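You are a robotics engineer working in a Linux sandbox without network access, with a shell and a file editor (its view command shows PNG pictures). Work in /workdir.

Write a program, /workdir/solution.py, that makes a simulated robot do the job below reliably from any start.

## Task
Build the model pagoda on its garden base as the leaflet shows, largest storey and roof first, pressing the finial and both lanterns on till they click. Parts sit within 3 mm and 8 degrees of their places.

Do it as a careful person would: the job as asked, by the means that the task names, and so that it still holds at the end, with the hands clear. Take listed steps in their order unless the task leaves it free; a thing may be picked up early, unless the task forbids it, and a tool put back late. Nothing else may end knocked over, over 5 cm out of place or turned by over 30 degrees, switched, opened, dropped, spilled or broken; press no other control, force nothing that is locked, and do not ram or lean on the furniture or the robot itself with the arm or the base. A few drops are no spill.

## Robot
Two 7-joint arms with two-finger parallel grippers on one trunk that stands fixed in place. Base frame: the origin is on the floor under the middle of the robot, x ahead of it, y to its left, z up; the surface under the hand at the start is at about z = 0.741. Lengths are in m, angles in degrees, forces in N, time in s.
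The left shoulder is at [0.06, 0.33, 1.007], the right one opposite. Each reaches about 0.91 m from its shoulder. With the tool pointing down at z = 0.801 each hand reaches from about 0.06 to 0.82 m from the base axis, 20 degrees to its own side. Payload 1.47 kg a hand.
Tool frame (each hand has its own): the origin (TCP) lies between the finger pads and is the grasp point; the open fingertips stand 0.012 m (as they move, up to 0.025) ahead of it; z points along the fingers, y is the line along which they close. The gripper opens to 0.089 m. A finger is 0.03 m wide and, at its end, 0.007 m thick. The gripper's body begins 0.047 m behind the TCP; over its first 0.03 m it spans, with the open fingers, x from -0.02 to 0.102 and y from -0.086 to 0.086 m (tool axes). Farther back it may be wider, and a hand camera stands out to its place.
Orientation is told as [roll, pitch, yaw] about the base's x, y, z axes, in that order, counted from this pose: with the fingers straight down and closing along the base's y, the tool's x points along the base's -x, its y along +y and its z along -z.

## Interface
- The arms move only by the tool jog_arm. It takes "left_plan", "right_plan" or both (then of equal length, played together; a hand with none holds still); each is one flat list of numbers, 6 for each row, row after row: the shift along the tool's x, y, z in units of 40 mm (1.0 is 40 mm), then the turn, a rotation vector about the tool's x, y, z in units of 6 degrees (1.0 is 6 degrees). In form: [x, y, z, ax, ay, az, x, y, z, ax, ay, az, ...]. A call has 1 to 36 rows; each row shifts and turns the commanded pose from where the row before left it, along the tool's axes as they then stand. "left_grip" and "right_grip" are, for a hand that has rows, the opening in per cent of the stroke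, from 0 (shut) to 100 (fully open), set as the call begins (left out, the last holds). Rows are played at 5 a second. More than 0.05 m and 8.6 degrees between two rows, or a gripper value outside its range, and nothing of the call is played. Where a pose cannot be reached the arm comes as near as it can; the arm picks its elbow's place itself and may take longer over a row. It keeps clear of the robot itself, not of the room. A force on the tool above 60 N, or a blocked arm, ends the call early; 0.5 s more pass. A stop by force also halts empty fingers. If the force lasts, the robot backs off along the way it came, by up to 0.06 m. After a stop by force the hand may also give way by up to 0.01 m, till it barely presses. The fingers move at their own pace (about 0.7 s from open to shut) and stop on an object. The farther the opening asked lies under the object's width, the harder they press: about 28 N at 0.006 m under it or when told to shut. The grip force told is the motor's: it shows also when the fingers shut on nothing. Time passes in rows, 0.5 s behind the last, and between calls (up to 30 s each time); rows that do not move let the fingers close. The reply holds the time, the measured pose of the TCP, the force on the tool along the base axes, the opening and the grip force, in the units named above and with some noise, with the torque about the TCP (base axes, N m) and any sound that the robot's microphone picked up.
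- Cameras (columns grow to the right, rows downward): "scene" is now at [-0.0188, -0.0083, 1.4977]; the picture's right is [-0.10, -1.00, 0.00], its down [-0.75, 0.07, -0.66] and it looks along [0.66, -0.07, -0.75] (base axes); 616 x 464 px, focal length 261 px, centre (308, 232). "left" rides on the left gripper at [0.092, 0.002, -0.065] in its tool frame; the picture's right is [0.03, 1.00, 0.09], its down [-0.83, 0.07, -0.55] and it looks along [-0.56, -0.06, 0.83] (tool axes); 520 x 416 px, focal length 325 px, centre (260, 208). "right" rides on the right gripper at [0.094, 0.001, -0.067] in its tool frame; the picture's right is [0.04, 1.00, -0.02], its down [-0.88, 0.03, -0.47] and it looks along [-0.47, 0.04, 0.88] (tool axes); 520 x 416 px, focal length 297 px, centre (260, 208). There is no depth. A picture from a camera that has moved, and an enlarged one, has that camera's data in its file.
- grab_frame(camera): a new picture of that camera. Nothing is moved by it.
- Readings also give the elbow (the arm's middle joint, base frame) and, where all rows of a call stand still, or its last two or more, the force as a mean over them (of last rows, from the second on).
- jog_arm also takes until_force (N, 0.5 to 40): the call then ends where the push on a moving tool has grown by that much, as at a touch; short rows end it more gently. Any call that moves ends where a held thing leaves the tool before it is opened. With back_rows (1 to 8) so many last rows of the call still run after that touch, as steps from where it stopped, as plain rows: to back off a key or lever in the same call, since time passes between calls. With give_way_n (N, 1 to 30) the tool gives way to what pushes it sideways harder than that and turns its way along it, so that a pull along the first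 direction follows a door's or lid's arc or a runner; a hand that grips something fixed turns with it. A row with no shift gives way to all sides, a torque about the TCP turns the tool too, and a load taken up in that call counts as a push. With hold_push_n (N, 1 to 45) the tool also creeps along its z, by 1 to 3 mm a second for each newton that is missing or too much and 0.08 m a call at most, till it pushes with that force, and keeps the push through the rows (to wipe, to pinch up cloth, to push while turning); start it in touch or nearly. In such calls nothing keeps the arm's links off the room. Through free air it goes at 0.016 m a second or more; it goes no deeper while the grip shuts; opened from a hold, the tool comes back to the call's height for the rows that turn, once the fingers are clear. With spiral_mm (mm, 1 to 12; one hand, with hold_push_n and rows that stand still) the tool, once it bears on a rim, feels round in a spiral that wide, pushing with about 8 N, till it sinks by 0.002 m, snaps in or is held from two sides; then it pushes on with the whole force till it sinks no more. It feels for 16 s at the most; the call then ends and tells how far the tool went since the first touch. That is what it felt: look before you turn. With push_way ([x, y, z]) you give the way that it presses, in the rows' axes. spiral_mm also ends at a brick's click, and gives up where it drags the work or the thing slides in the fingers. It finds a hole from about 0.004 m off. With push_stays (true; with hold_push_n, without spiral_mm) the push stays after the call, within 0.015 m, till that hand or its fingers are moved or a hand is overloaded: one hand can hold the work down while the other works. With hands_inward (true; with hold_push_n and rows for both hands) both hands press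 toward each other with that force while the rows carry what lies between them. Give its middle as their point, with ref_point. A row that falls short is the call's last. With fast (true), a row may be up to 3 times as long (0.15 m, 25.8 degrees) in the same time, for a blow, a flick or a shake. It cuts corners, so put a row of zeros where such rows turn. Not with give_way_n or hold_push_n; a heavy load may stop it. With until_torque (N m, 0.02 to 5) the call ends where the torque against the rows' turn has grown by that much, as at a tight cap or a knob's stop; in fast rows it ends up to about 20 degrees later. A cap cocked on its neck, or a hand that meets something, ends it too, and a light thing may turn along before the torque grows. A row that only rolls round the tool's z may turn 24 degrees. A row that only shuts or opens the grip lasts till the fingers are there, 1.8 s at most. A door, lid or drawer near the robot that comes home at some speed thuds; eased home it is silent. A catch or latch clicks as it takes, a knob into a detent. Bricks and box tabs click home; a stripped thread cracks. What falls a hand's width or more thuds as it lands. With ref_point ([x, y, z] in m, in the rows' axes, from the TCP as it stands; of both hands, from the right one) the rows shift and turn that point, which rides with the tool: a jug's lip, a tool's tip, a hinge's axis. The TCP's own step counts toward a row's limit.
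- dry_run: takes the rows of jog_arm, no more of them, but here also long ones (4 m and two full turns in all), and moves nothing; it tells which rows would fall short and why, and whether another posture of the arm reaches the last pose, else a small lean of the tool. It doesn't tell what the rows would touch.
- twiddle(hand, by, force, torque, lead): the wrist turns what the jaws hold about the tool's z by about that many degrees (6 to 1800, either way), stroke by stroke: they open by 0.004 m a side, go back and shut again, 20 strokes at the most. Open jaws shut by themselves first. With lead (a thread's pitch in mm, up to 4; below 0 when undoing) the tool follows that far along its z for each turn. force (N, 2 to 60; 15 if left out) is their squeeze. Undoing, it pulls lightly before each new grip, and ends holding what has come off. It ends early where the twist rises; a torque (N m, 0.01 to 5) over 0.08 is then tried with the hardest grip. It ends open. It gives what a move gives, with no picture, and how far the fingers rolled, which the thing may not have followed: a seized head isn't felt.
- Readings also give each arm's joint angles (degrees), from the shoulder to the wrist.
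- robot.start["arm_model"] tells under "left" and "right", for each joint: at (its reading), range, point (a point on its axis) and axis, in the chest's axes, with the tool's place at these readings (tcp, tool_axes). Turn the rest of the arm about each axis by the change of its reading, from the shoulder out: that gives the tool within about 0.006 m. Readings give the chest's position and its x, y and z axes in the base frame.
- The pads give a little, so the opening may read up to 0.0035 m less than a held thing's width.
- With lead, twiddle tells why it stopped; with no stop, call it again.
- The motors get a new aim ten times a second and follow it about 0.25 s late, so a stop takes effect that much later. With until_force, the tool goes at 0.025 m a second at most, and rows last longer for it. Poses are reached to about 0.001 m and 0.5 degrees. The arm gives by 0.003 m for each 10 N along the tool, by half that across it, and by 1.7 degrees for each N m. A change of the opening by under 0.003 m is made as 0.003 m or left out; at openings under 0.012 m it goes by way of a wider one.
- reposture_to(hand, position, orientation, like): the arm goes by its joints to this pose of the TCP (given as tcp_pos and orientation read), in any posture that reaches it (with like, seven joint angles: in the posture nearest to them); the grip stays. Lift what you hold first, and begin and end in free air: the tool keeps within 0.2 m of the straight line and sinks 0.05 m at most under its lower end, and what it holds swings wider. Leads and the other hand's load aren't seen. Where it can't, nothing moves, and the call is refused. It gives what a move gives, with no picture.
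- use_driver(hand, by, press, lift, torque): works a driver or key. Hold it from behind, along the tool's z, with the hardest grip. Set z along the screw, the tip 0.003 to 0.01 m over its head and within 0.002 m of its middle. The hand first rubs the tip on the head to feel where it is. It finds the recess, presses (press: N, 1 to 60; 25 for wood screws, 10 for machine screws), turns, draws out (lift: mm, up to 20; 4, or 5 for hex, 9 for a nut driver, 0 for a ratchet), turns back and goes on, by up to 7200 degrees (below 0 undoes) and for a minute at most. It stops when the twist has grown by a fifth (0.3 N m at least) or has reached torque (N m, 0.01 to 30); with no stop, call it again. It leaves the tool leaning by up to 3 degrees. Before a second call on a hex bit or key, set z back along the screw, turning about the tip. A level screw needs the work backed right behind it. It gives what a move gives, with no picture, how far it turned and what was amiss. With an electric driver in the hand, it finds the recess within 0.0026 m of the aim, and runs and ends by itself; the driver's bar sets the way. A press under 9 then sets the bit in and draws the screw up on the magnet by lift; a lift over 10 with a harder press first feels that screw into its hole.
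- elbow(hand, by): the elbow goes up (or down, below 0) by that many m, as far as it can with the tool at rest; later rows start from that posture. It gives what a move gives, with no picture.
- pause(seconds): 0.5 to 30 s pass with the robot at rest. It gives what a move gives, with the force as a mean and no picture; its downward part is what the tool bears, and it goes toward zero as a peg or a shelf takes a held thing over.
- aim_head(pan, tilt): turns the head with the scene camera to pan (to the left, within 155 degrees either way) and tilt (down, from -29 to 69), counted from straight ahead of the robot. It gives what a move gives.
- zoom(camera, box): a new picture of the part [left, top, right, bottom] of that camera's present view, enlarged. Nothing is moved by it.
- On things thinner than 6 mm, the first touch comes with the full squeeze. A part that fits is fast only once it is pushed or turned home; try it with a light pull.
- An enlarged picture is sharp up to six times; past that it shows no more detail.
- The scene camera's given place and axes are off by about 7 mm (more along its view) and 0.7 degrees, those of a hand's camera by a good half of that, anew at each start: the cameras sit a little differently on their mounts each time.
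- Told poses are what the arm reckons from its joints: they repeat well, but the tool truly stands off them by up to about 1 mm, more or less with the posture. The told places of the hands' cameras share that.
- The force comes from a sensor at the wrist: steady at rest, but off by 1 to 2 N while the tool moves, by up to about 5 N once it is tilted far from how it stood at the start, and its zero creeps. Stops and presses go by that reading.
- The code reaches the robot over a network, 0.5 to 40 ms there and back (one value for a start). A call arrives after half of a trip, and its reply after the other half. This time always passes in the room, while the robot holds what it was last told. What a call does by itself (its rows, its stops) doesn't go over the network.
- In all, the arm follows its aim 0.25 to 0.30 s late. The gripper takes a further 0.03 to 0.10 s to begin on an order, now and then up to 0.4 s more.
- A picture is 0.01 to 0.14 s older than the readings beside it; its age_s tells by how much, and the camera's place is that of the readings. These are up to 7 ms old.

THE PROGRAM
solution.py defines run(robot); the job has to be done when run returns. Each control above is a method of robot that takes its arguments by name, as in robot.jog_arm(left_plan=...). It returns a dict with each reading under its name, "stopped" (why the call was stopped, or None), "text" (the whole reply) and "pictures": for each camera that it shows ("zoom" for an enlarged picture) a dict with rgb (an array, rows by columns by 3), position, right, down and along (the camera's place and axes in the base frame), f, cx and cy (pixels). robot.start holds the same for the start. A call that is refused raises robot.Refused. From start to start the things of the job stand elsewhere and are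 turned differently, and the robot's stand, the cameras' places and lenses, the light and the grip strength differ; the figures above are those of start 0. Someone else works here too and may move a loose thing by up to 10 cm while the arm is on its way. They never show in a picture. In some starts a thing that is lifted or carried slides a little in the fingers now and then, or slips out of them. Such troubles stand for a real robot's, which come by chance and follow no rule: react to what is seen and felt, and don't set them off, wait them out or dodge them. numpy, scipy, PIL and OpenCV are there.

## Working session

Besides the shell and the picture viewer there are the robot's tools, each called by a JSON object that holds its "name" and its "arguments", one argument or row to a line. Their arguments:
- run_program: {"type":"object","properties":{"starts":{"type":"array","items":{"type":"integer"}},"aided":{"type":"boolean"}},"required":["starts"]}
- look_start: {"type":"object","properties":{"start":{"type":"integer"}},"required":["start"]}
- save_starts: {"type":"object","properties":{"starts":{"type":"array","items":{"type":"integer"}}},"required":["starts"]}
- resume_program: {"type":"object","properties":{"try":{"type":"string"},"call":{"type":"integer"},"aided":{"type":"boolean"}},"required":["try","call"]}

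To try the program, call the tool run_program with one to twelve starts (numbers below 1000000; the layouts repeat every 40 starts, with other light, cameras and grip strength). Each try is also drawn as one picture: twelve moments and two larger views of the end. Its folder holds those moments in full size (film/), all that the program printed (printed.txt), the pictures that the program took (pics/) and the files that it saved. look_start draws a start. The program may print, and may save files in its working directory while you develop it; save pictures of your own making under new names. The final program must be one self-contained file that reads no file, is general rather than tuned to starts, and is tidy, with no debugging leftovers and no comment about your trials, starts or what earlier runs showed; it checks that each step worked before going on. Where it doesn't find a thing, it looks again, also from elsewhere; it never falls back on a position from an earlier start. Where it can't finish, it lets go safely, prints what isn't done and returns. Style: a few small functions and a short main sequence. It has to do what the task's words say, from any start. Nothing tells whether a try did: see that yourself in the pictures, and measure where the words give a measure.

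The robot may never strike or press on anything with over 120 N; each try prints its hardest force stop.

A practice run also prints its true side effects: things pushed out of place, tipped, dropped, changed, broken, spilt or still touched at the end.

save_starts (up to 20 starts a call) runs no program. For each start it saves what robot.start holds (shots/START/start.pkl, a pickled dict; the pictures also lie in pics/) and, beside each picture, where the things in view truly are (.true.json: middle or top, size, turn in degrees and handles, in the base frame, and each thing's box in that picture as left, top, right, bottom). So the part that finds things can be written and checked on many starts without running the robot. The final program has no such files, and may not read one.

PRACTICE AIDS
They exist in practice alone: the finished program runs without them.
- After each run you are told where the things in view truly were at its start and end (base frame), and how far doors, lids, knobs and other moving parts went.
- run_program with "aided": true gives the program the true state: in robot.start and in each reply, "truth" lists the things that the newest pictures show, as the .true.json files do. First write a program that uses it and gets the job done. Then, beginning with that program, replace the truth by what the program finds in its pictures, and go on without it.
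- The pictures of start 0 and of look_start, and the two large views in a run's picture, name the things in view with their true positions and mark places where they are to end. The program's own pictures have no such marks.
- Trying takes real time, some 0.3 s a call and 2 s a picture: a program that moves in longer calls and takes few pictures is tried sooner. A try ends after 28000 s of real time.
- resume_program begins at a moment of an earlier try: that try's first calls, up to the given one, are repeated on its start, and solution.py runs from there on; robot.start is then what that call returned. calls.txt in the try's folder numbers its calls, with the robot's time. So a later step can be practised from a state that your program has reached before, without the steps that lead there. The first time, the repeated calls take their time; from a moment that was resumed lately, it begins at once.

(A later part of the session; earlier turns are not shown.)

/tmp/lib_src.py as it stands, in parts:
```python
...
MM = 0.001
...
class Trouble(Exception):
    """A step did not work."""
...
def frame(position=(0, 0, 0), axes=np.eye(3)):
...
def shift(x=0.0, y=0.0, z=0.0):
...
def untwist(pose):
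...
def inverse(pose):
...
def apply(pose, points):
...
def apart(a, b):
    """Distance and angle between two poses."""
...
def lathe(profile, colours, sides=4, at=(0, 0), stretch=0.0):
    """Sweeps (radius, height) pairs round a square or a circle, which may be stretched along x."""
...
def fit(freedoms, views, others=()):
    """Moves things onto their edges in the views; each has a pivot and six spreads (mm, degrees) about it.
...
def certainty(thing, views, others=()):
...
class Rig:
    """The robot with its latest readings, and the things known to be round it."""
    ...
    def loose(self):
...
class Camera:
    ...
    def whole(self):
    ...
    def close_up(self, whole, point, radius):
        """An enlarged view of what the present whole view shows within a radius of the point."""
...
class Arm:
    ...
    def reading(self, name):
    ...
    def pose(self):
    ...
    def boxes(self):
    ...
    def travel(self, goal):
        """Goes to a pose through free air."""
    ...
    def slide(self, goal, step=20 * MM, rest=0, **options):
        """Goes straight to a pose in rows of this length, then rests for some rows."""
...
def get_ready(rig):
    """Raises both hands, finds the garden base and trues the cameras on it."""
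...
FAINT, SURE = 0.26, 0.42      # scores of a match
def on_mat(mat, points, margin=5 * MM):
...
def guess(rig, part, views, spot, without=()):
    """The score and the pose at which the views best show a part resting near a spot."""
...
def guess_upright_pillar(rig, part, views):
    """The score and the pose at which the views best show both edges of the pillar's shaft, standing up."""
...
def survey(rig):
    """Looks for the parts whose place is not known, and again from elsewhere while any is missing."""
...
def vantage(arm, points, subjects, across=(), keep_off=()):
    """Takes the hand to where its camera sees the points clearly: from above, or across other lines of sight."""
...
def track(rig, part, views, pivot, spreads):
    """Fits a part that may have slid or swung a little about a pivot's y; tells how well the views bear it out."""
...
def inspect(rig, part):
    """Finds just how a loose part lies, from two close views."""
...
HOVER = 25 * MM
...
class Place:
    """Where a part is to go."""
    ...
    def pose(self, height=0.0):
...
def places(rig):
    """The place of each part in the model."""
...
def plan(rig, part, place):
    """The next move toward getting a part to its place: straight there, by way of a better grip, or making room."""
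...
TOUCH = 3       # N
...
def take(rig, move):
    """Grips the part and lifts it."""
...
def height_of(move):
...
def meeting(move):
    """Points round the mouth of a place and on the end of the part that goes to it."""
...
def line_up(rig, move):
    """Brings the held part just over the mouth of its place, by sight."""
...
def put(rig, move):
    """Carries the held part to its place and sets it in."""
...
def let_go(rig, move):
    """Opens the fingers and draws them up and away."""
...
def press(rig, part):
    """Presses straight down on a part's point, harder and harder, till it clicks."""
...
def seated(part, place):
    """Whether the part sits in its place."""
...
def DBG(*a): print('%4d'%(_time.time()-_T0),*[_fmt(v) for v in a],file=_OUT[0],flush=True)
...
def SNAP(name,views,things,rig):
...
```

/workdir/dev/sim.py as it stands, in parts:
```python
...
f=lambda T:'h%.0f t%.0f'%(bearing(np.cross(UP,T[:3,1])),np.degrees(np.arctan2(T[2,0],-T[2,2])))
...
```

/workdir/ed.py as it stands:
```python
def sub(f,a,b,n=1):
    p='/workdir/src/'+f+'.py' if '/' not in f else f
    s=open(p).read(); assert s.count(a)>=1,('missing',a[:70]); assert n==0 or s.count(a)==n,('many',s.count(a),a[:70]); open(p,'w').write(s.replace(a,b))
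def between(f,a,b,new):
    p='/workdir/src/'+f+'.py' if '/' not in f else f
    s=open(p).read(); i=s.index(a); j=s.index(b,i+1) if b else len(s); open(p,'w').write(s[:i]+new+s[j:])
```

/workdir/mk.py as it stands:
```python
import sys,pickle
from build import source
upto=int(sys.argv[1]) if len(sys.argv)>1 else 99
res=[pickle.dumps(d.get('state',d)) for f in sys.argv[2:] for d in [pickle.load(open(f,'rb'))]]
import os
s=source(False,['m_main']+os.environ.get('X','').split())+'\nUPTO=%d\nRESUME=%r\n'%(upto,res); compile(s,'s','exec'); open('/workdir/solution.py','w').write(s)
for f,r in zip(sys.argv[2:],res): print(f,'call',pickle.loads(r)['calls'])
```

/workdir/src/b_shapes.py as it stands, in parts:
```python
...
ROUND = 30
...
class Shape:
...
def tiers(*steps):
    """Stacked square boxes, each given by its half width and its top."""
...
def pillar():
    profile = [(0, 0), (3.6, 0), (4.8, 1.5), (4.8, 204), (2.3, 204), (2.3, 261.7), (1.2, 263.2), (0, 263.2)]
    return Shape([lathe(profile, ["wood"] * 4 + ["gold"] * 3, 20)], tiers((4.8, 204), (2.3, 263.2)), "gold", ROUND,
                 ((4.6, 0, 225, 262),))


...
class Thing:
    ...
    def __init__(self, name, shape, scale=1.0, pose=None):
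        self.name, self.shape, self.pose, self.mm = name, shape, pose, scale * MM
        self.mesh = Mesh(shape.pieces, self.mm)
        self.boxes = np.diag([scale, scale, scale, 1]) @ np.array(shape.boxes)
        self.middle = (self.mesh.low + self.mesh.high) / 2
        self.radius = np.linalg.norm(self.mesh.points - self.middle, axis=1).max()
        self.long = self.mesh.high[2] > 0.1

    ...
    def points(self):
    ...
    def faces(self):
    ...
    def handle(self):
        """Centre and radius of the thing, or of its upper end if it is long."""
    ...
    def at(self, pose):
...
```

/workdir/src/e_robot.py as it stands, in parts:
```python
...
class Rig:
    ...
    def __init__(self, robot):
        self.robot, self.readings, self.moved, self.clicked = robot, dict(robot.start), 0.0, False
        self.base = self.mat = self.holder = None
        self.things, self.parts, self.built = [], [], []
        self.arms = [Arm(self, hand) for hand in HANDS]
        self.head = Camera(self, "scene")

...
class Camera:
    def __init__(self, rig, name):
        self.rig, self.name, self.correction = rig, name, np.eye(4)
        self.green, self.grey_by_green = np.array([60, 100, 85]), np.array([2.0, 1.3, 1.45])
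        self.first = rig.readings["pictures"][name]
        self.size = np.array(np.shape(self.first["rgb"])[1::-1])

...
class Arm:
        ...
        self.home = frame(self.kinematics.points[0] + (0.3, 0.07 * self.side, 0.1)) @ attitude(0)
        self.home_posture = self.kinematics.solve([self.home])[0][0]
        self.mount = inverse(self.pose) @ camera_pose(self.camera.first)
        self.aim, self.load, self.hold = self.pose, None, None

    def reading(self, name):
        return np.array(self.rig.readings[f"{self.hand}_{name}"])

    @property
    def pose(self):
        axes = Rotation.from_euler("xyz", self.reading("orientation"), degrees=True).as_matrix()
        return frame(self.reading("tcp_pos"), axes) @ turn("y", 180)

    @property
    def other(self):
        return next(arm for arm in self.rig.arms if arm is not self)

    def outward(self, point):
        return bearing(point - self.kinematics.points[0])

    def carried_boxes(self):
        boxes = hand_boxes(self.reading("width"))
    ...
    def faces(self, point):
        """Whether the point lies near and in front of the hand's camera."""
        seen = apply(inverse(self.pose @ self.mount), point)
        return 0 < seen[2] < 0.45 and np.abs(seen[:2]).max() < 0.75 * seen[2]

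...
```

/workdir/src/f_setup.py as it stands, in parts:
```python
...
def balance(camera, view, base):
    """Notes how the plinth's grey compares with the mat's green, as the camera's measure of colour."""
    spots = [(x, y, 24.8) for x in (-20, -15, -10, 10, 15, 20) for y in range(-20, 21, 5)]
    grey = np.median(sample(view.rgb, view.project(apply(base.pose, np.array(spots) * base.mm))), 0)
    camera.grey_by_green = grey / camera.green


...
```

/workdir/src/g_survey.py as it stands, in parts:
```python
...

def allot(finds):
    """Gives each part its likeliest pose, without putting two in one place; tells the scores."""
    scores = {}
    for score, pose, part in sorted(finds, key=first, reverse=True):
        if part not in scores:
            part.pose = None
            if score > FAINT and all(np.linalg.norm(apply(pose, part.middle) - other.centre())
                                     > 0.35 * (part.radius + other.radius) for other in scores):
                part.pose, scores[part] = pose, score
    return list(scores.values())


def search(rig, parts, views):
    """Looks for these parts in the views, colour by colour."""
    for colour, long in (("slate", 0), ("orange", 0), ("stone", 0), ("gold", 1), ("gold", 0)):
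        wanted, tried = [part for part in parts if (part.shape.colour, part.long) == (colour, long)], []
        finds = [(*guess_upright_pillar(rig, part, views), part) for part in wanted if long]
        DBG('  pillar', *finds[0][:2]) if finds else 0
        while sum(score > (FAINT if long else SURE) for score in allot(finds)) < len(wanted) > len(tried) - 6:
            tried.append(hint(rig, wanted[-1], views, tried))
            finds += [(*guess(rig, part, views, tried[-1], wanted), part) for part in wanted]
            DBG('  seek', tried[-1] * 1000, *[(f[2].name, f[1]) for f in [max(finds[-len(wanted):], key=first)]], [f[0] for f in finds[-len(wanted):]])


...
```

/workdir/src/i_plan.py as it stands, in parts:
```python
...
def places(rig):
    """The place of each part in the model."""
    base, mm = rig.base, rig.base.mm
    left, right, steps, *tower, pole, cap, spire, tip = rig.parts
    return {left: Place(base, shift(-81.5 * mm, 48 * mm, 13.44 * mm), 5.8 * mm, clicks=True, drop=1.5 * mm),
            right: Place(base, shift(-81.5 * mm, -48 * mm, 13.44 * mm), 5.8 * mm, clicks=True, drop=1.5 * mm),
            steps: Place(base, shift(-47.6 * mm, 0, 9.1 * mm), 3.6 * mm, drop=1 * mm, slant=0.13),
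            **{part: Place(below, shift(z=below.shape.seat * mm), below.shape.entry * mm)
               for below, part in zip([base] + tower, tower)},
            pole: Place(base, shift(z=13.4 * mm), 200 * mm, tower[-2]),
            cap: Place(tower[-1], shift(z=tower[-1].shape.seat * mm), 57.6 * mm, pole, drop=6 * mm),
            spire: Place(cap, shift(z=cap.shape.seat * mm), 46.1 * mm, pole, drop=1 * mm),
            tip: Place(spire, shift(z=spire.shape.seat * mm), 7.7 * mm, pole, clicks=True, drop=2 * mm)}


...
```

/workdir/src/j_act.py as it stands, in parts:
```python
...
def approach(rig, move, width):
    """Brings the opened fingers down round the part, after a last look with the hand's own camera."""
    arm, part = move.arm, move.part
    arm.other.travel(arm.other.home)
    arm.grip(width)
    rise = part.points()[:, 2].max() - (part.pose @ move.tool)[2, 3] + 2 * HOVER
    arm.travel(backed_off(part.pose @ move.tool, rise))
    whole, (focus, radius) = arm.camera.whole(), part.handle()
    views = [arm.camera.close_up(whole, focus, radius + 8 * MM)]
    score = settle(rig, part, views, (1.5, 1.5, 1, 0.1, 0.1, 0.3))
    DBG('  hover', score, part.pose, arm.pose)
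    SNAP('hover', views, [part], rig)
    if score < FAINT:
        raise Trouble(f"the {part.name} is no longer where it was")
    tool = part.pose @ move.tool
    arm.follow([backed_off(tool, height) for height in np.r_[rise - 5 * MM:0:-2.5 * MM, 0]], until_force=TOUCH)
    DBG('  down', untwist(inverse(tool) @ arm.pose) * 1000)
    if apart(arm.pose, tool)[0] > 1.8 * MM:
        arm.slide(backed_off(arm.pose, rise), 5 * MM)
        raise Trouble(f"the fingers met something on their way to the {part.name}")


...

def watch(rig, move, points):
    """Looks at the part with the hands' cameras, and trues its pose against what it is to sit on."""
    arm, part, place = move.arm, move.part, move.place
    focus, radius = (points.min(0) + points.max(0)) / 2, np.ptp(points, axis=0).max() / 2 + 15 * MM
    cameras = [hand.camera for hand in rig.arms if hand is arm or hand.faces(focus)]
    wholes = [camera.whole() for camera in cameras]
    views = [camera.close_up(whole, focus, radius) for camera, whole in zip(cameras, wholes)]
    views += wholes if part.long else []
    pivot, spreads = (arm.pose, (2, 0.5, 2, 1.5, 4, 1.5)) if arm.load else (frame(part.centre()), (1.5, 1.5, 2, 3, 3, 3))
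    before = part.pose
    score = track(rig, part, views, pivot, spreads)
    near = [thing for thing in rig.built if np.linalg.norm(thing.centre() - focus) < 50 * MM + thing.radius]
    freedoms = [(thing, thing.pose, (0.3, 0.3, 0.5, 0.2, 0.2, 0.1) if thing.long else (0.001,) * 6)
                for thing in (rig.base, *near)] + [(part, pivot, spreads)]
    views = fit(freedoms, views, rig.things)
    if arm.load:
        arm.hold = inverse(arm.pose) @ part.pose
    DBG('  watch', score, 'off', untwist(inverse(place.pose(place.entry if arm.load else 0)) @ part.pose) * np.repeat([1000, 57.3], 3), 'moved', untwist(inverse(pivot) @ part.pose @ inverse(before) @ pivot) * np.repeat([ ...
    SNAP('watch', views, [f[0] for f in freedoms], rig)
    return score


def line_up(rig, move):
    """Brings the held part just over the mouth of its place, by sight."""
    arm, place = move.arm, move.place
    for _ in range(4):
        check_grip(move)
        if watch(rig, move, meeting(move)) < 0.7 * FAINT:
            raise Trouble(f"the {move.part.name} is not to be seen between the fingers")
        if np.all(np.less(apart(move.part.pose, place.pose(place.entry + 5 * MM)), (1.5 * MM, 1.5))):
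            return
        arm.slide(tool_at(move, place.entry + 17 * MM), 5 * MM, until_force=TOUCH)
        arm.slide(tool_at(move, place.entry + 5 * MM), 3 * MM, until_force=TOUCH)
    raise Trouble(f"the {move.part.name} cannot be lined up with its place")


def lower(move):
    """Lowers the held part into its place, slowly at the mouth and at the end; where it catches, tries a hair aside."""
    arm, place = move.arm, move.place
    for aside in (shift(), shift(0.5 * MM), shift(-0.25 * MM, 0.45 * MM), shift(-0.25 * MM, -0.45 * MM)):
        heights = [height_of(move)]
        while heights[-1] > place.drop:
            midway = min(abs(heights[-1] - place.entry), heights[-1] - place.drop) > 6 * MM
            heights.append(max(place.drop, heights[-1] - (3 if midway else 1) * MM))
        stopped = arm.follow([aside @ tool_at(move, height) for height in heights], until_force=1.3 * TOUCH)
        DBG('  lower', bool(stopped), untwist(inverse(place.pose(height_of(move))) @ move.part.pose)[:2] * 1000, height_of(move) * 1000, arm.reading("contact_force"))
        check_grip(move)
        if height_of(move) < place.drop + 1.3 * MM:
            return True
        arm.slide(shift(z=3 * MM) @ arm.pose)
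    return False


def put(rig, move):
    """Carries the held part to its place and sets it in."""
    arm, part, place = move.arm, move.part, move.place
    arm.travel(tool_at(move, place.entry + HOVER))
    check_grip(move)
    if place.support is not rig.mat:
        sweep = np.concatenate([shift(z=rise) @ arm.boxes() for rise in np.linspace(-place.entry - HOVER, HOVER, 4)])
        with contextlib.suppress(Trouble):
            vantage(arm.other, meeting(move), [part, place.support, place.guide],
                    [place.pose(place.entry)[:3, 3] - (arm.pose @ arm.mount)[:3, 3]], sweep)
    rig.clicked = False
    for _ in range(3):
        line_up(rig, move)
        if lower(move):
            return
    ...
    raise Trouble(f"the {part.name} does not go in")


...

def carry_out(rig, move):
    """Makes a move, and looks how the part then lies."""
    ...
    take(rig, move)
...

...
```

View /workdir/pics/m.png

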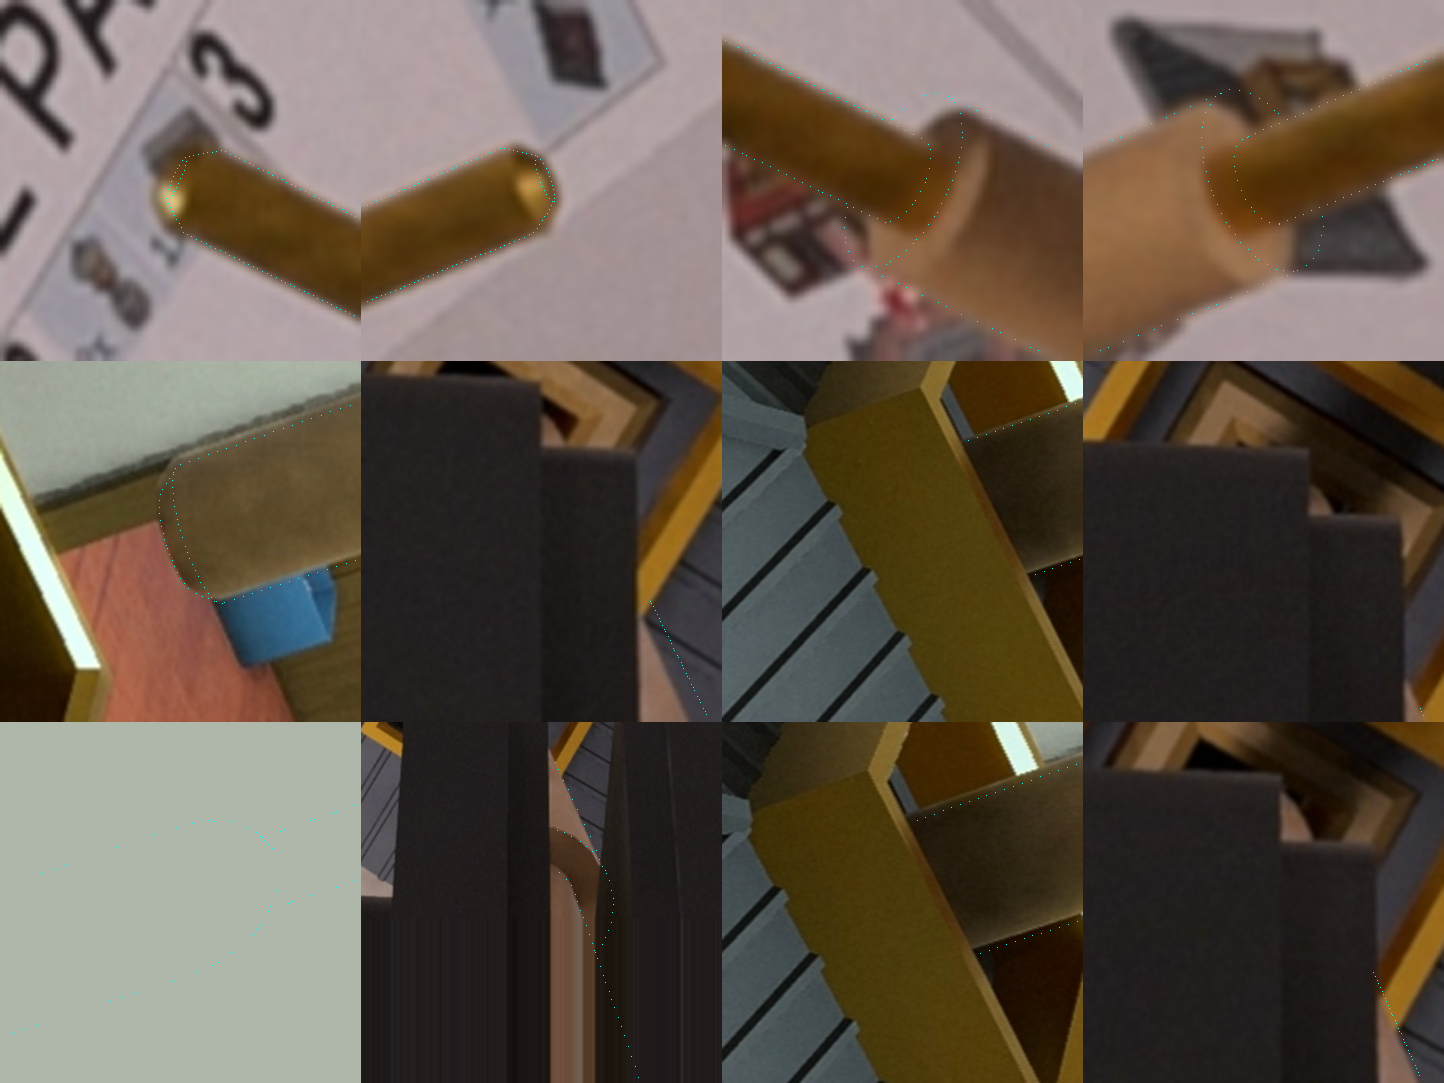

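```bash
cd /workdir && python3 - <<'E'
from ed import *
sub('b_shapes','''    profile = [(0, 0), (3.6, 0), (4.8, 1.5), (4.8, 204), (2.3, 204), (2.3, 261.7), (1.2, 263.2), (0, 263.2)]
    return Shape([lathe(profile, ["wood"] * 4 + ["gold"] * 3, 20)], tiers((4.8, 204), (2.3, 263.2)), "gold", ROUND,
                 ((4.6, 0, 225, 262),))''','''    profile = [(0, 0), (3.6, 0), (4.8, 1.5), (4.8, 202.2), (2.4, 202.2), (2.4, 261.7), (1.1, 263.2), (0, 263.2)]
    return Shape([lathe(profile, ["wood"] * 4 + ["gold"] * 3, 20)], tiers((4.8, 202.2), (2.4, 263.2)), "gold", ROUND,
                 ((4.8, 0, 225, 262),))''')
sub('f_setup','''    """Notes how the plinth's grey compares with the mat's green, as the camera's measure of colour."""''','''    """Notes how the plinth's grey compares with the mat's green in this camera, unless a shadow lies on either."""''')
sub('f_setup','''    camera.grey_by_green = grey / camera.green
''','''    if 1.15 < grey[1] / camera.green[1] < 1.8:
        camera.grey_by_green = (camera.grey_by_green + 2 * grey / camera.green) / 3
''')
sub('e_robot','np.array([2.0, 1.3, 1.45])','np.array([2.2, 1.42, 1.6])')
sub('e_robot','self.things, self.parts, self.built = [], [], []','self.things, self.parts, self.built, self.doubted = [], [], [], []')
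sub('g_survey','''            finds += [(*guess(rig, part, views, tried[-1], wanted), part) for part in wanted]
''','''            finds += [weighed(rig, part, *guess(rig, part, views, tried[-1], wanted)) for part in wanted]
''')
sub('g_survey','''finds = [(*guess_upright_pillar(rig, part, views), part) for part in wanted if long]''','''finds = [weighed(rig, part, *guess_upright_pillar(rig, part, views)) for part in wanted if long]''')
sub('g_survey','''def allot(finds):''','''def weighed(rig, part, score, pose):
    """A find, which counts less far from the mat, or where a close look has already failed to show such a part."""
    centre = apply(pose, part.middle)
    doubted = any(old.shape.colour == part.shape.colour and old.radius == part.radius
                  and np.linalg.norm(old.centre() - centre) < 25 * MM for old in rig.doubted)
    return score * (1 if on_mat(rig.mat, centre, -0.07) else 0.8) * (0.75 if doubted else 1), pose, part


def allot(finds):''')
sub('h_look','''    arm.other.travel(arm.other.home)
    wholes, views,''','''    arm.other.travel(arm.other.home)
    supposed = part.at(part.pose)
    wholes, views,''')
sub('h_look','''    if score < FAINT:
        part.pose = None''','''    if score < FAINT:
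        part.pose = None
        rig.doubted.append(supposed)''')
sub('i_plan','''            pole: Place(base, shift(z=13.4 * mm), 200 * mm, tower[-2]),
            cap: Place(tower[-1], shift(z=tower[-1].shape.seat * mm), 57.6 * mm, pole, drop=6 * mm),
            spire: Place(cap, shift(z=cap.shape.seat * mm), 46.1 * mm, pole, drop=1 * mm),
            tip: Place(spire, shift(z=spire.shape.seat * mm), 7.7 * mm, pole, clicks=True, drop=2 * mm)}''','''            pole: Place(base, shift(z=13.44 * mm), 209 * mm, tower[-2], drop=1.5 * mm),
            cap: Place(tower[-1], shift(z=tower[-1].shape.seat * mm), 57.8 * mm, pole, drop=6 * mm),
            spire: Place(cap, shift(z=cap.shape.seat * mm), 46.3 * mm, pole, drop=1 * mm),
            tip: Place(spire, shift(z=spire.shape.seat * mm), 7.9 * mm, pole, clicks=True, drop=2 * mm)}''')
between('j_act','def watch(','def line_up(','''def look_on(move, points, eyes):
    """Takes the free hand to where its camera sees the points across these eyes' lines of sight, if it can."""
    arm, place = move.arm, move.place
    sweep = np.concatenate([shift(z=rise) @ arm.boxes() for rise in np.linspace(-height_of(move), HOVER, 4)])
    with contextlib.suppress(Trouble):
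        vantage(arm.other, points, [move.part, place.support, place.guide], points.mean(0) - eyes, sweep)


def glance(arms, focus, radius):
    """A close-up and a whole view from each of these hands' cameras."""
    wholes = [arm.camera.whole() for arm in arms]
    return [(arm.camera.close_up(whole, focus, radius), whole) for arm, whole in zip(arms, wholes)]


def watch(rig, move, points):
    """Looks at the part with the hands' cameras, and trues its pose against what it is to sit on."""
    arm, part, place = move.arm, move.part, move.place
    focus, radius = (points.min(0) + points.max(0)) / 2, np.ptp(points, axis=0).max() / 2 + 15 * MM
    pairs = glance([arm.other] * arm.other.faces(focus), focus, radius)
    if part.long and arm.load:
        look_on(move, points, [arm.eye, arm.other.eye])
        pairs += glance([arm.other], focus, radius)
    else:
        pairs += glance([arm], focus, radius)
    views = [view for pair in pairs for view in pair[:1 + part.long]]
    pivot, spreads = (arm.pose, (2, 0.5, 2, 1.5, 4, 1.5)) if arm.load else (frame(part.centre()), (1.5, 1.5, 2, 3, 3, 3))
    before = part.pose
    score = track(rig, part, views, pivot, spreads)
    near = [thing for thing in rig.built if np.linalg.norm(thing.centre() - focus) < 50 * MM + thing.radius]
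    freedoms = [(thing, thing.pose, (0.3, 0.3, 0.5, 0.2, 0.2, 0.1) if thing.long else (0.001,) * 6)
                for thing in (rig.base, *near)] + [(part, pivot, spreads)]
    views = fit(freedoms, views, rig.things)
    if arm.load:
        arm.hold = inverse(arm.pose) @ part.pose
    DBG('  watch', score, 'off', untwist(inverse(place.pose(place.entry if arm.load else 0)) @ part.pose) * np.repeat([1000, 57.3], 3), 'moved', untwist(inverse(pivot) @ part.pose @ inverse(before) @ pivot) * np.repeat([1000, 57.3], 3), 'support', max(certainty(thing, views, rig.things) for thing in (rig.base, *near)) if place.support is not rig.mat else 0)
    SNAP('watch', views, [f[0] for f in freedoms], rig)
    return score


''')
sub('j_act','if np.all(np.less(apart(move.part.pose, place.pose(place.entry + 5 * MM)), (1.5 * MM, 1.5))):','if np.all(np.less(apart(arm.aim @ arm.hold, place.pose(place.entry + 5 * MM)), (1.5 * MM, 1.5))):')
sub('j_act','''    for aside in (shift(), shift(0.5 * MM), shift(-0.25 * MM, 0.45 * MM), shift(-0.25 * MM, -0.45 * MM)):
''','''    hair = (1.2 if move.part.long else 0.5) * MM
    for aside in (shift(), shift(hair), shift(-hair / 2, 0.9 * hair), shift(-hair / 2, -0.9 * hair)):
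''')
sub('j_act','midway = min(abs(heights[-1] - place.entry), heights[-1] - place.drop) > 6 * MM','midway = place.drop + 6 * MM < heights[-1] < place.entry - 12 * MM')
between('j_act','''        sweep = np.concatenate([shift(z=rise) @ arm.boxes() for rise in np.linspace(-place.entry''','''    for _ in range(3):
        line_up''','''        look_on(move, meeting(move), [arm.eye])
''')
between('j_act','def carry_out(',None,'''def put_back(rig, move, origin):
    """Sets what the fingers still hold down where it came from; a part that has left them has to be found anew."""
    arm, tool = move.arm, origin @ move.tool
    if arm.reading("width") < max(move.width - 5.5 * MM, 1.5 * MM):
        let_go(rig, move)
        move.part.pose = None
        return
    if apart(arm.pose, tool)[0] > 2 * HOVER:
        if np.linalg.norm((move.part.pose - move.place.pose())[:2, 3]) < HOVER:
            arm.slide(shift(z=max(0, move.place.entry + HOVER - height_of(move))) @ arm.pose, 5 * MM)
        arm.travel(shift(z=2 * HOVER) @ tool)
    arm.slide(tool, 2 * MM, until_force=TOUCH)
    let_go(rig, move)
    move.part.pose = origin


def carry_out(rig, move):
    """Makes a move, and looks how the part then lies."""
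    DBG('move', move.part.name, move.arm.hand, move.cost, 'tool', move.tool, 'to', move.place.pose())
    origin = move.part.pose
    try:
        take(rig, move)
        put(rig, move)
    except Trouble:
        DBG('mishap', __import__('sys').exc_info()[1], move.arm.reading("width") * 1000, move.part.pose)
        if move.arm.load:
            put_back(rig, move, origin)
        raise
    let_go(rig, move)
    move.part.pose = shift(z=-height_of(move)) @ move.part.pose
    focus, radius = move.part.handle()
    if watch(rig, move, focus + np.array([[-0.8], [0.8]]) * radius) < FAINT:
        raise Trouble(f"the {move.part.name} did not stay where it was put")


def mount(rig, part, place):
    """Gets one part to its place, trying anew after any mishap."""
    rig.clicked = False
    for _ in range(8):
        try:
            survey(rig)
            if part.pose is None:
                raise Trouble(f"the {part.name} is not to be found")
            known = len(rig.loose())
            inspect(rig, part)
            if len(rig.loose()) < known:
                continue
            if not seated(part, place):
                carry_out(rig, plan(rig, part, place))
            if seated(part, place):
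                if place.clicks and not rig.clicked:
                    press(rig, part)
                return rig.built.append(part)
        except Trouble as trouble:
            DBG('TROUBLE', trouble)
            if "to be found" in str(trouble):
                raise
    raise Trouble(f"the {part.name} could not be fitted")


def run(robot):
    rig = Rig(robot)
    get_ready(rig)
    for part, place in places(rig).items():
        mount(rig, part, place)
''')
sub('e_robot','''    @property
    def other(self):''','''    @property
    def eye(self):
        return (self.pose @ self.mount)[:3, 3]

    @property
    def other(self):''')
sub('e_robot','return 0 < seen[2] < 0.45 and np.abs(seen[:2]).max() < 0.75 * seen[2]','return bool(0 < seen[2] < 0.45 and np.abs(seen[:2]).max() < 0.75 * seen[2])')
sub('b_shapes','self.long = self.mesh.high[2] > 0.1','self.long = bool(self.mesh.high[2] > 0.1)')
E
python3 mk.py 99 runs/027_start10/state13.pkl; grep -n "OTHER" runs/027_start10/dbg.txt; cat dev/sim.py dev/s2.sh
```

```text
runs/027_start10/state13.pkl call 791
193:1369 OTHER POSTURE [7.20 -2.20 -11.10 146.20 -21.00 -26.10 48.40] [6.24 7.77 -8.20 153.46 -30.85 -64.05 70.66] [46.10 11.80 -50.00 152.50 -32.90 -67.40 78.60]
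# kinematic rehearsal: perfect sight, no physics.  python3 sim.py LAYOUT|RUN/state00 ...
import warnings; warnings.simplefilter("ignore")
import lib,os
from t7 import *
G=lib.__dict__
class Bot:
    class Refused(Exception): pass
    n=0
    def out(s,arm,q,width=None):
        T=arm.kinematics.chain([q])[2][0]; h=arm.hand; s.n+=1
        r={h+'_tcp_pos':T[:3,3],h+'_orientation':Rotation.from_matrix((T@turn('y',180))[:3,:3]).as_euler('xyz',degrees=True),h+'_joint angles':np.array(q),'stopped':None,'t':0}
        if width is not None: r[h+'_width']=width
        return r
    def reposture_to(s,hand,position,orientation,like): s.rp+=1; return s.out(s.rig.arms[HANDS.index(hand)],like)
    def jog_arm(s,**a):
        arm=[x for x in s.rig.arms if x.hand+'_plan' in a][0]; T=arm.aim; q=arm.reading('joint angles')
        rows=np.reshape(a[arm.hand+'_plan'],(-1,6))*np.repeat([.04,np.radians(6)],3)
        for r in rows: T=T@twist(r)
        Q,ok=arm.kinematics.solve([T],q)
        if not ok[0]: print('   ROW FALLS SHORT',arm.hand,Q[0].round())
        w=a.get(arm.hand+'_grip'); w=None if w is None else w/100*OPEN
        if w is not None and s.move and s.move.arm is arm and abs(w-max(0,s.move.width-.007))<1e-5: w=s.move.width
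        r=s.out(arm,Q[0],w)
        if s.pressing and len(rows)==1: r['heard']='snap'
        return r
    def aim_head(s,**a): return dict(t=0)
    pause=aim_head
bot=Bot()
class V:
    def __init__(s,p): s.pose=p
Camera.whole=lambda c: V([a.pose@a.mount for a in c.rig.arms if a.camera is c][0] if c.name!='scene' else np.eye(4))
Camera.close_up=lambda c,w,*a:w
for n in ('settle','track','certainty','watch'): G[n]=lambda *a,**k:0.5
G['guess']=lambda rig,part,*a,**k:(0.5,part.pose)
for n in ('check_neighbours','check_model'): G[n]=lambda *a:None
_co,_pr,_va=carry_out,press,vantage
f=lambda T:'h%.0f t%.0f'%(bearing(np.cross(UP,T[:3,1])),np.degrees(np.arctan2(T[2,0],-T[2,2])))
def co(rig,m):
    bot.move=m; a,b=m.part.pose@m.tool,m.place.pose()@m.tool; mat=m.place.support is rig.mat
    if m.cost>float(os.environ.get('C',3.5)) or mat: print('  %s %s c%.1f w%.0f %s>%s %s'%(m.part.name,m.arm.hand[0],m.cost,m.width*1e3,f(a),f(b),'(mat)'*mat))
    _co(rig,m)
def pr(rig,part):
    bot.pressing=True; bot.move=None
    try: _pr(rig,part)
    finally: bot.pressing=False
G['carry_out'],G['press']=co,pr
_D=DBG
def D(*a):
    if 'TROUBLE' in str(a[0]) or os.environ.get('V'): print('  ',*[lib._fmt(v) for v in a])
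G['DBG']=D
def load(s):
    if '/' in s: rig=RESTORE(None,pickle.load(open(f'/workdir/runs/{s}.pkl','rb')))
    else:
        rig,_,S=scene(int(s)); Q=pickle.load(open(f'../data/p{s}.pkl','rb'))
        for p in rig.parts: p.pose=Q[p.name]
    rig.robot=bot; bot.rig=rig; bot.move=None; bot.pressing=False; bot.rp=0
    for a in rig.arms: rig.readings.update(bot.out(a,a.home_posture)); a.aim=a.pose
    return rig
if __name__=='__main__':
  for s in sys.argv[1:]:
    rig=load(s); print('layout',s); t=time.time()
    for part,place in places(rig).items():
        if part in rig.built: continue
        try:
            if not any(w in part.name for w in os.environ.get('P','').split(',')): part.pose=place.pose(); rig.built.append(part); continue
            G['mount'](rig,part,place)
        except Trouble as e:
            print('  FAILED',part.name,e); part.pose=place.pose(); rig.built.append(part)
            for a in rig.arms: a.load=None; rig.readings.update(bot.out(a,a.home_posture)); a.aim=a.pose
    print('  repostures',bot.rp,'time %.0f'%(time.time()-t),flush=True)
export OMP_NUM_THREADS=1 OPENBLAS_NUM_THREADS=1; cd /workdir/dev
(python3 sim.py $1 > /tmp/a.txt 2>&1 & python3 sim.py $2 > /tmp/b.txt 2>&1; wait); cat /tmp/a.txt /tmp/b.txt | uniq -c | sed 's/^ *1 //' | tr -s ' ' | cut -c1-150
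```

```bash
cd /workdir && cat > dev/mv.py <<'E'
import glob,sys,numpy as np
R=[]
for f in sorted(glob.glob('/workdir/runs/*/moves.txt')):
    if f.split('/')[3]<(sys.argv[1] if len(sys.argv)>1 else ''): continue
    for l in open(f):
        n,h,r=l.split(' ',2); q0,like,q,F=eval(r); R.append((f.split('/')[3],n,h,np.array(q0),np.array(like),np.array(q)))
print(len(R))
np.set_printoptions(linewidth=200,suppress=True,precision=0)
for r in R:
    d=np.abs(r[4]-r[5]).max()
    if d>12: print(r[0],r[1],r[2][0],r[3],r[4],r[5]-r[4])
j6=np.array([r[4][5] for r in R]); d=np.array([np.abs(r[4]-r[5]).max() for r in R])
for a in range(-90,0,10): m=(j6>=a)&(j6<a+10); print(a,m.sum(),(d[m]>12).sum())
E
python3 dev/mv.py 025
```

```text
908
025_start10 368 l [ -4.   9.  -6. 121. -33.   3. -28.] [  4.  51. -11. 119. -63. -83. -46.] [ -79.   41.   89.   22.   75.   74. -125.]
025_start3 483 r [  5.  -9.  -2. 139. -11.   8. -35.] [ 24.  14.  -7. 154. -24. -69. -54.] [ 28.   3. -29.  -1.  -2.  -3.   8.]
025_start3 529 r [  2. -11.  -1. 139. -12.  11.  -3.] [ 23.  11.  -7. 154. -26. -67.   8.] [ 62.  27. -70.  -4.  -4. -14.  34.]
025_start3 623 r [  4. -15.  -2. 139. -14.  14.  -1.] [ 23.   2.  -8. 154. -28. -59.  12.] [ 99. -69. -68.   1.  53.   3. -90.]
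025_start3 668 r [  5. -17.  -4. 139. -15.  16. -30.] [ 24.  -3.  -8. 154. -30. -54. -46.] [-21.  -0.  21.   0.  -0.  -0.   1.]
025_start38 16 l [ 34.  16.   2. 126.   1.   7. -78.] [ 37.  -1.   0. 164.   7. -43. -42.] [-13.  -0.  13.  -0.  -0.   0.   0.]
025_start38 512 r [ -1. -19.  -7. 145. -19.  13.  30.] [ 10.  -6. -12. 167. -37. -63.  70.] [ 81. -52. -57.   4.  52.  13. -72.]
025_start38 554 l [ -4. -18.  -6. 144. -21.  11.   0.] [  4.  -4. -12. 164. -43. -64.  13.] [-33.   0.  32.  -0.  -0.  -2.   2.]
025_start38 670 l [  8.  12.  -4. 106. -22.  57.  22.] [-25.  -1.   0. 111.  17.  58.   6.] [ 15.   0. -15.   0.  -0.  -0.   0.]
025_start38 686 l [  6.  12.  -3. 106. -22.  57.  22.] [-25.  -1.   0. 111.  17.  58.   6.] [ 14.  -0. -13.   0.  -0.  -0.   0.]
025_start38 702 l [  6.  12.  -3. 106. -22.  58.  22.] [-25.  -1.   0. 111.  17.  58.   6.] [ 13.   0. -13.  -0.  -0.   0.   0.]
025_start38 718 l [  6.  12.  -3. 106. -22.  58.  22.] [-25.  -1.   0. 111.  17.  58.   6.] [ 14.   0. -13.  -0.  -1.   0.   0.]
027_start10 590 r [  7.  -2. -11. 146. -21. -26.  48.] [  6.   8.  -8. 154. -31. -64.  71.] [ 40.   4. -42.  -1.  -2.  -3.   8.]
-90 7 1
-80 22 0
-70 29 5
-60 42 2
-50 34 1
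-40 24 0
-30 17 0
-20 21 0
-10 12 0
```

{"name": "resume_program", "arguments": {
  "try": "027_start10",
  "call": 791,
  "aided": true
}}

```text
start 10: the program ran to its end; ended at 1461 s after 494 calls; force stops 0; side effects: none; picture: runs/028_start10/film.png
truly, at the start (base frame, m): pagoda storey middle [0.576, -0.215, 0.776], turned 110.0 degrees; pagoda roof middle [0.695, 0.243, 0.767], turned -173.0 degrees; pagoda storey middle [0.607, -0.401, 0.773], turned 22.0 degrees; pagoda roof middle [0.697, 0.114, 0.767], turned -89.0 degrees; pagoda storey middle [0.597, -0.141, 0.773], turned -40.0 degrees; pagoda roof middle [0.575, 0.263, 0.767], turned -96.0 degrees; pagoda storey middle [0.583, -0.299, 0.773], turned 17.0 degrees; pagoda roof middle [0.579, 0.151, 0.767], turned 156.0 degrees; pagoda storey middle [0.649, -0.159, 0.773], turned -100.0 degrees; pagoda roof middle [0.735, 0.355, 0.767], turned -99.0 degrees; heart pillar middle [0.743, -0.41, 0.889], turned 60.0 degrees; spire block middle [0.684, -0.208, 0.763], turned -168.0 degrees; ringed spire middle [0.531, -0.19, 0.769], turned -77.0 degrees; stone stair middle [0.671, -0.402, 0.764], turned -172.0 degrees; stone lantern middle [0.738, -0.265, 0.776], turned -146.0 degrees; stone lantern middle [0.714, -0.374, 0.766], turned -103.0 degrees
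truly, at the end (base frame, m): spares drawer middle [0.676, -0.73, 1.034], slid to 0.0 (shut 0.0, open 0.095); folded glasses middle [0.699, -0.669, 0.77], turned 26.0 degrees; bunch of keys middle [0.565, 0.548, 0.753], turned -10.0 degrees; wind-up radio crank middle [0.694, 0.553, 0.848], turned to -0.0 degrees (shut 0.0, open 360.0)
truly, parts that move: spares drawer slides from 0 (shut) to 95 (open) mm: 0 at the start, 0 to 0 on the way, 0 at the end; wind-up radio crank turns from 0 (shut) to 360 (open) degrees: -0 at the start, -0 to -0 on the way, -0 at the end
```

```bash
cd /workdir; python3 lg.py 028_start10 | head -120
```

```text
1295 ===== 13 pillar call 791 t 908.800
inspect pillar 0.554 <742.2 -410.4 756.8 y40.6 t0.3>
plan pillar 0.567 [inf 0.4] [0.5 0.5]
move pillar right 0.567 tool <-3.4 5.9 251.3 y-60.0 t140.0> to <691.0 -24.6 769.8 y92.4 t0.0>
hover 0.372 <742.2 -410.7 757.0 y40.6 t0.2> <736.8 -407.4 1069.8 y-19.2 t140.0>
down [0.2 -0.2 -0.4 0.5 2.9 -0.1]
gripped 4.794 4.700 26.2000 [0.3 0.7 0.4]
watch 0.430 off [1.4 -0.1 24.9 0.2 -0.1 2.5] moved [0.7 0.1 0.6 1.6 0 -1.8] support 0.515
watch 0.417 off [1.4 -1.3 5.3 0.2 -0.3 -0.7] moved [1.6 0.8 1.3 -0.2 -0.4 0.8] support 0.496
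lower [-1 -0.4] 2.0
watch 0.452 off [-0.4 -1.2 2.1 -0.2 -0.1 0.6] moved [-0.1 -0.2 2.1 0.4 -0.3 0.3] support 0.464
inspect pillar 0.423 <689.3 -24.1 770.6 y-47.3 t0.4>
1551 ===== 14 spire block call 859 t 1011.100
inspect spire block 0.405 <683.3 -207.9 757.0 y12.6 t0.0>
plan spire block 4.109 [inf 1] [5.1 3.9]
move spire block right 4.109 tool <-1.0 0.0 31.9 y0.0 t160.0> to <691.4 -25.4 974.6 y2.7 t0.0>
hover 0.367 <683.5 -208.0 757.4 y12.6 t0.0> <682.3 -208.2 819.1 y12.9 t160.1>
down [-0.4 0.2 -0.3 0.3 -1.2 -4.8]
gripped 23.019 22.700 22.1000 [0.4 0.3 0.2]
watch 0.520 off [-0.4 0.3 24.6 -0.1 0.4 0.3] moved [0.3 0 0.6 0 -0.2 -0.2] support 0.427
watch 0.464 off [0.2 0.9 5 -0.1 -0.1 -0.1] moved [0.1 -0.4 0 0.2 0 -0.1] support 0.364
lower [0.9 0.3] 7.7 [1.7 0.1] 7.4
~~ 897 jog_arm pagoda storey [2. 0. 0.] 1
lower [0.6 0.1] 7.7 [1.1 -0.8] 8.0
watch 0.478 off [1.2 -0.6 8.2 0 -0.1 -0.1] moved [-0.4 -0.3 -0.2 0.1 0 0] support 0.328
watch 0.464 off [-0.4 0.6 5.1 -0.1 0.1 0] moved [0 0.2 0.2 -0.1 -0.2 -0.2] support 0.366
lower [0.4 0.9] 7.6 [0.3 -0.1] 5.9
watch 0.315 off [0.2 -0.4 -0.2 0 0.3 0.4] moved [-0.1 -0.4 -0.2 0.1 0.3 0.4] support 0.408
1744 ===== 15 ringed spire call 921 t 1083.100
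inspect ringed spire 0.293 <530.5 -190.4 748.9 y15.7 t0.2>
plan ringed spire 0.952 [0.7 0.6] [0.9 0.8]
move ringed spire right 0.952 tool <-5.1 0.0 36.0 y0.0 t160.0> to <691.6 -25.8 985.9 y3.1 t0.0>
hover 0.231 <530.3 -190.3 749.2 y15.7 t0.2> <526.2 -191.8 837.3 y15.7 t160.2>
mishap the ringed spire is no longer where it was 28.100 <530.3 -190.3 749.2 y15.7 t0.2>
TROUBLE the ringed spire is no longer where it was
inspect ringed spire 0.292 <530.5 -190.3 748.7 y28.1 t0.2>
plan ringed spire 1.004 [0.7 0.6] [0.9 0.8]
move ringed spire right 1.004 tool <-5.8 0.0 37.9 y0.0 t160.0> to <691.6 -25.8 985.9 y3.1 t0.0>
hover 0.224 <530.5 -190.2 749.2 y28.1 t0.1> <525.9 -192.3 837.2 y28.2 t160.2>
mishap the ringed spire is no longer where it was 28.100 <530.5 -190.2 749.2 y28.1 t0.1>
TROUBLE the ringed spire is no longer where it was
inspect ringed spire 0.294 <530.6 -190.3 748.8 y10.3 t0.1>
plan ringed spire 0.956 [0.7 0.6] [0.9 0.8]
move ringed spire right 0.956 tool <-5.1 0.0 36.0 y0.0 t160.0> to <691.6 -25.8 985.9 y3.1 t0.0>
hover 0.229 <530.5 -190.3 749.1 y10.3 t0.1> <525.8 -191.1 837.4 y10.1 t160.1>
mishap the ringed spire is no longer where it was 28.100 <530.5 -190.3 749.1 y10.3 t0.1>
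TROUBLE the ringed spire is no longer where it was
inspect ringed spire 0.314 <530.6 -190.4 748.9 y2.7 t0.1>
plan ringed spire 0.978 [0.6 0.6] [0.9 0.8]
move ringed spire right 0.978 tool <-5.1 0.0 36.0 y0.0 t160.0> to <691.6 -25.8 985.9 y3.1 t0.0>
hover 0.228 <530.5 -190.4 749.3 y2.7 t0.1> <525.7 -190.4 837.5 y2.5 t160.2>
mishap the ringed spire is no longer where it was 28.100 <530.5 -190.4 749.3 y2.7 t0.1>
TROUBLE the ringed spire is no longer where it was
inspect ringed spire 0.273 <530.7 -190.4 749.0 y0.9 t0.1>
plan ringed spire 0.986 [0.6 0.6] [0.9 0.8]
move ringed spire right 0.986 tool <-5.1 0.0 36.0 y0.0 t160.0> to <691.6 -25.8 985.9 y3.1 t0.0>
hover 0.226 <530.4 -190.5 749.2 y0.9 t0.1> <525.7 -189.9 837.7 y0.9 t160.1>
mishap the ringed spire is no longer where it was 28.100 <530.4 -190.5 749.2 y0.9 t0.1>
TROUBLE the ringed spire is no longer where it was
inspect ringed spire 0.301 <530.8 -190.3 748.9 y88.0 t0.1>
plan ringed spire 1.016 [0.6 0.6] [0.9 0.8]
move ringed spire right 1.016 tool <0.0 5.1 36.0 y-90.0 t160.0> to <691.6 -25.8 985.9 y93.1 t0.0>
hover 0.249 <530.5 -190.4 749.0 y88.0 t0.1> <525.2 -190.0 837.3 y-2.0 t159.9>
mishap the ringed spire is no longer where it was 28.100 <530.5 -190.4 749.0 y88.0 t0.1>
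TROUBLE the ringed spire is no longer where it was
inspect ringed spire 0.285 <530.6 -190.3 748.8 y63.6 t0.1>
plan ringed spire 1.068 [0.6 0.7] [0.9 0.8]
move ringed spire left 1.068 tool <0.0 8.5 36.6 y-90.0 t150.0> to <691.6 -25.8 985.9 y93.1 t0.0>
hover 0.390 <530.3 -189.6 749.1 y63.6 t0.1> <523.0 -186.3 837.3 y-26.4 t150.1>
down [0.9 -0.5 0.3 -0.6 -1.6 1.4]
gripped 14.381 14.800 21.8000 [0 0.3 -0.3]
watch 0.362 off [0.6 0 26.3 0.5 -0.2 0.7] moved [1.1 -0.8 -0.1 0.6 -0.4 -0.6] support 0.351
watch 0.368 off [0 -0.6 5.1 0.1 0 0.1] moved [0.2 -0.1 0.1 -0.2 -0.1 0] support 0.342
lower [0.2 -0.6] 0.2
watch 0.285 off [0 -0.5 0.1 0.1 0.1 -1.1] moved [-0.1 -0.2 0.1 0 0 -1.1] support 0.425
2020 ===== 16 finial call 1058 t 1242.500
inspect finial 0.334 <653.3 -368.8 756.5 y178.4 t0.3>
plan finial 2.531 [inf 1.4] [2 1.9]
move finial right 2.531 tool <-3.1 -0.0 30.9 y180.0 t160.0> to <692.1 -25.8 1024.4 y-177.9 t0.0>
hover 0.292 <653.4 -369.1 756.6 y178.4 t0.3> <656.6 -368.4 830.9 y-1.6 t159.9>
down [-0.6 -0.2 -0.8 -1.7 -2.7 0.3]
gripped 13.382 13.300 20.9000 [0.1 0.3 0.3]
OTHER POSTURE [19 -16.1 2.4 147 1.8 -11.2 -48.4] [32.6 -10.7 1 154.7 5.9 -44.1 -63.4] [62.5 -11.8 -25.5 154.4 12.4 -45 -72.7]
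watch 0.370 off [0.8 -1.1 25.6 0 -0.8 -0.2] moved [0.6 -0.7 -0.3 0 -0.6 0.1] support 0.438
watch 0.347 off [1.4 -0.3 5.9 0 0 0] moved [-0.1 0 -0.2 0 0.2 -0.2] support 0.338
lower STOP [0.4 -0.6] 9.257 [0.4 0.4 1] STOP [-1.1 0.8] 9.357 [0.2 0.3 0.8] STOP [0.2 -0.3] 9.354 [0.5 0.3 1] STOP [0.2 -0.3] 9.451 [0.3 0.3 1]
watch 0.332 off [2.2 -0.6 7 0.1 -0.1 0] moved [0.4 0.1 0 0 -0.1 -0.2] support 0.362
watch 0.356 off [4.7 -0.8 5.3 0 0 0.2] moved [0.1 0 0.1 0.1 0.1 -0.2] support 0.363
watch 0.362 off [1.3 -0.2 5.3 0.1 0 0.6] moved [-0.2 -0.1 -0.1 0.1 -0.1 -0.4] support 0.384
watch 0.336 off [0.9 -0.6 5.7 -0.1 0.2 0.2] moved [-0.2 -0.2 0 0.1 0.1 0] support 0.396
mishap the finial cannot be lined up with its place 13.300 <706.1 -27.2 1037.8 y-177.8 t0.2>
TROUBLE the finial cannot be lined up with its place
inspect finial 0.352 <653.1 -368.8 755.7 y99.5 t0.3>
plan finial 3.263 [inf 1.6] [2.2 2.2]
move finial right 3.263 tool <0.0 -3.1 30.9 y-90.0 t160.0> to <692.1 -25.8 1024.4 y92.1 t0.0>
hover 0.318 <652.8 -368.9 756.4 y99.4 t0.3> <656.1 -367.7 830.0 y9.9 t160.0>
down [-0.7 -0.5 -1 -1.4 1.8 -5.8]
gripped 13.382 13.300 19.6000 [0.3 0.5 0.5]
watch 0.374 off [1.3 0.7 26.6 0.7 -0.3 0] moved [0.8 -0.6 -1.1 0.4 -0.8 0.1] support 0.379
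watch 0.375 off [0.2 -0.3 5 0 -0.4 0] moved [0.3 0.1 0 0.1 0.2 0.1] support 0.377
~~ 1176 jog_arm pagoda roof [-2. 0. 0.] pagoda storey [-3. 0. 0.] pagoda roof [-3. 1. 0.] heart pillar [-2. 0. 0.] 6
lower [0.8 1.1] 2.5
!! 1177 jog_arm [[heard thud]] None
~~ 1177 jog_arm pagoda roof [2. 0. 0.] pagoda storey [2. 0. 0.] pagoda roof [3. 0. 0.] heart pillar [2. 0. 0.] 6
watch 0.108 off [0.4 -3.3 -0.4 2.4 -2.1 0.7] moved [0.3 0.1 -0.4 2.2 2.5 0.7] support 0.273
TROUBLE the finial did not stay where it was put
inspect finial 0.157 <693.3 -25.3 1019.7 y-34.1 t4.5>
survey [finial] missing [finial]
survey [finial] missing [finial]
survey [finial] missing [finial]
TROUBLE the finial is not to be found
ENDED
done 1461.300
```

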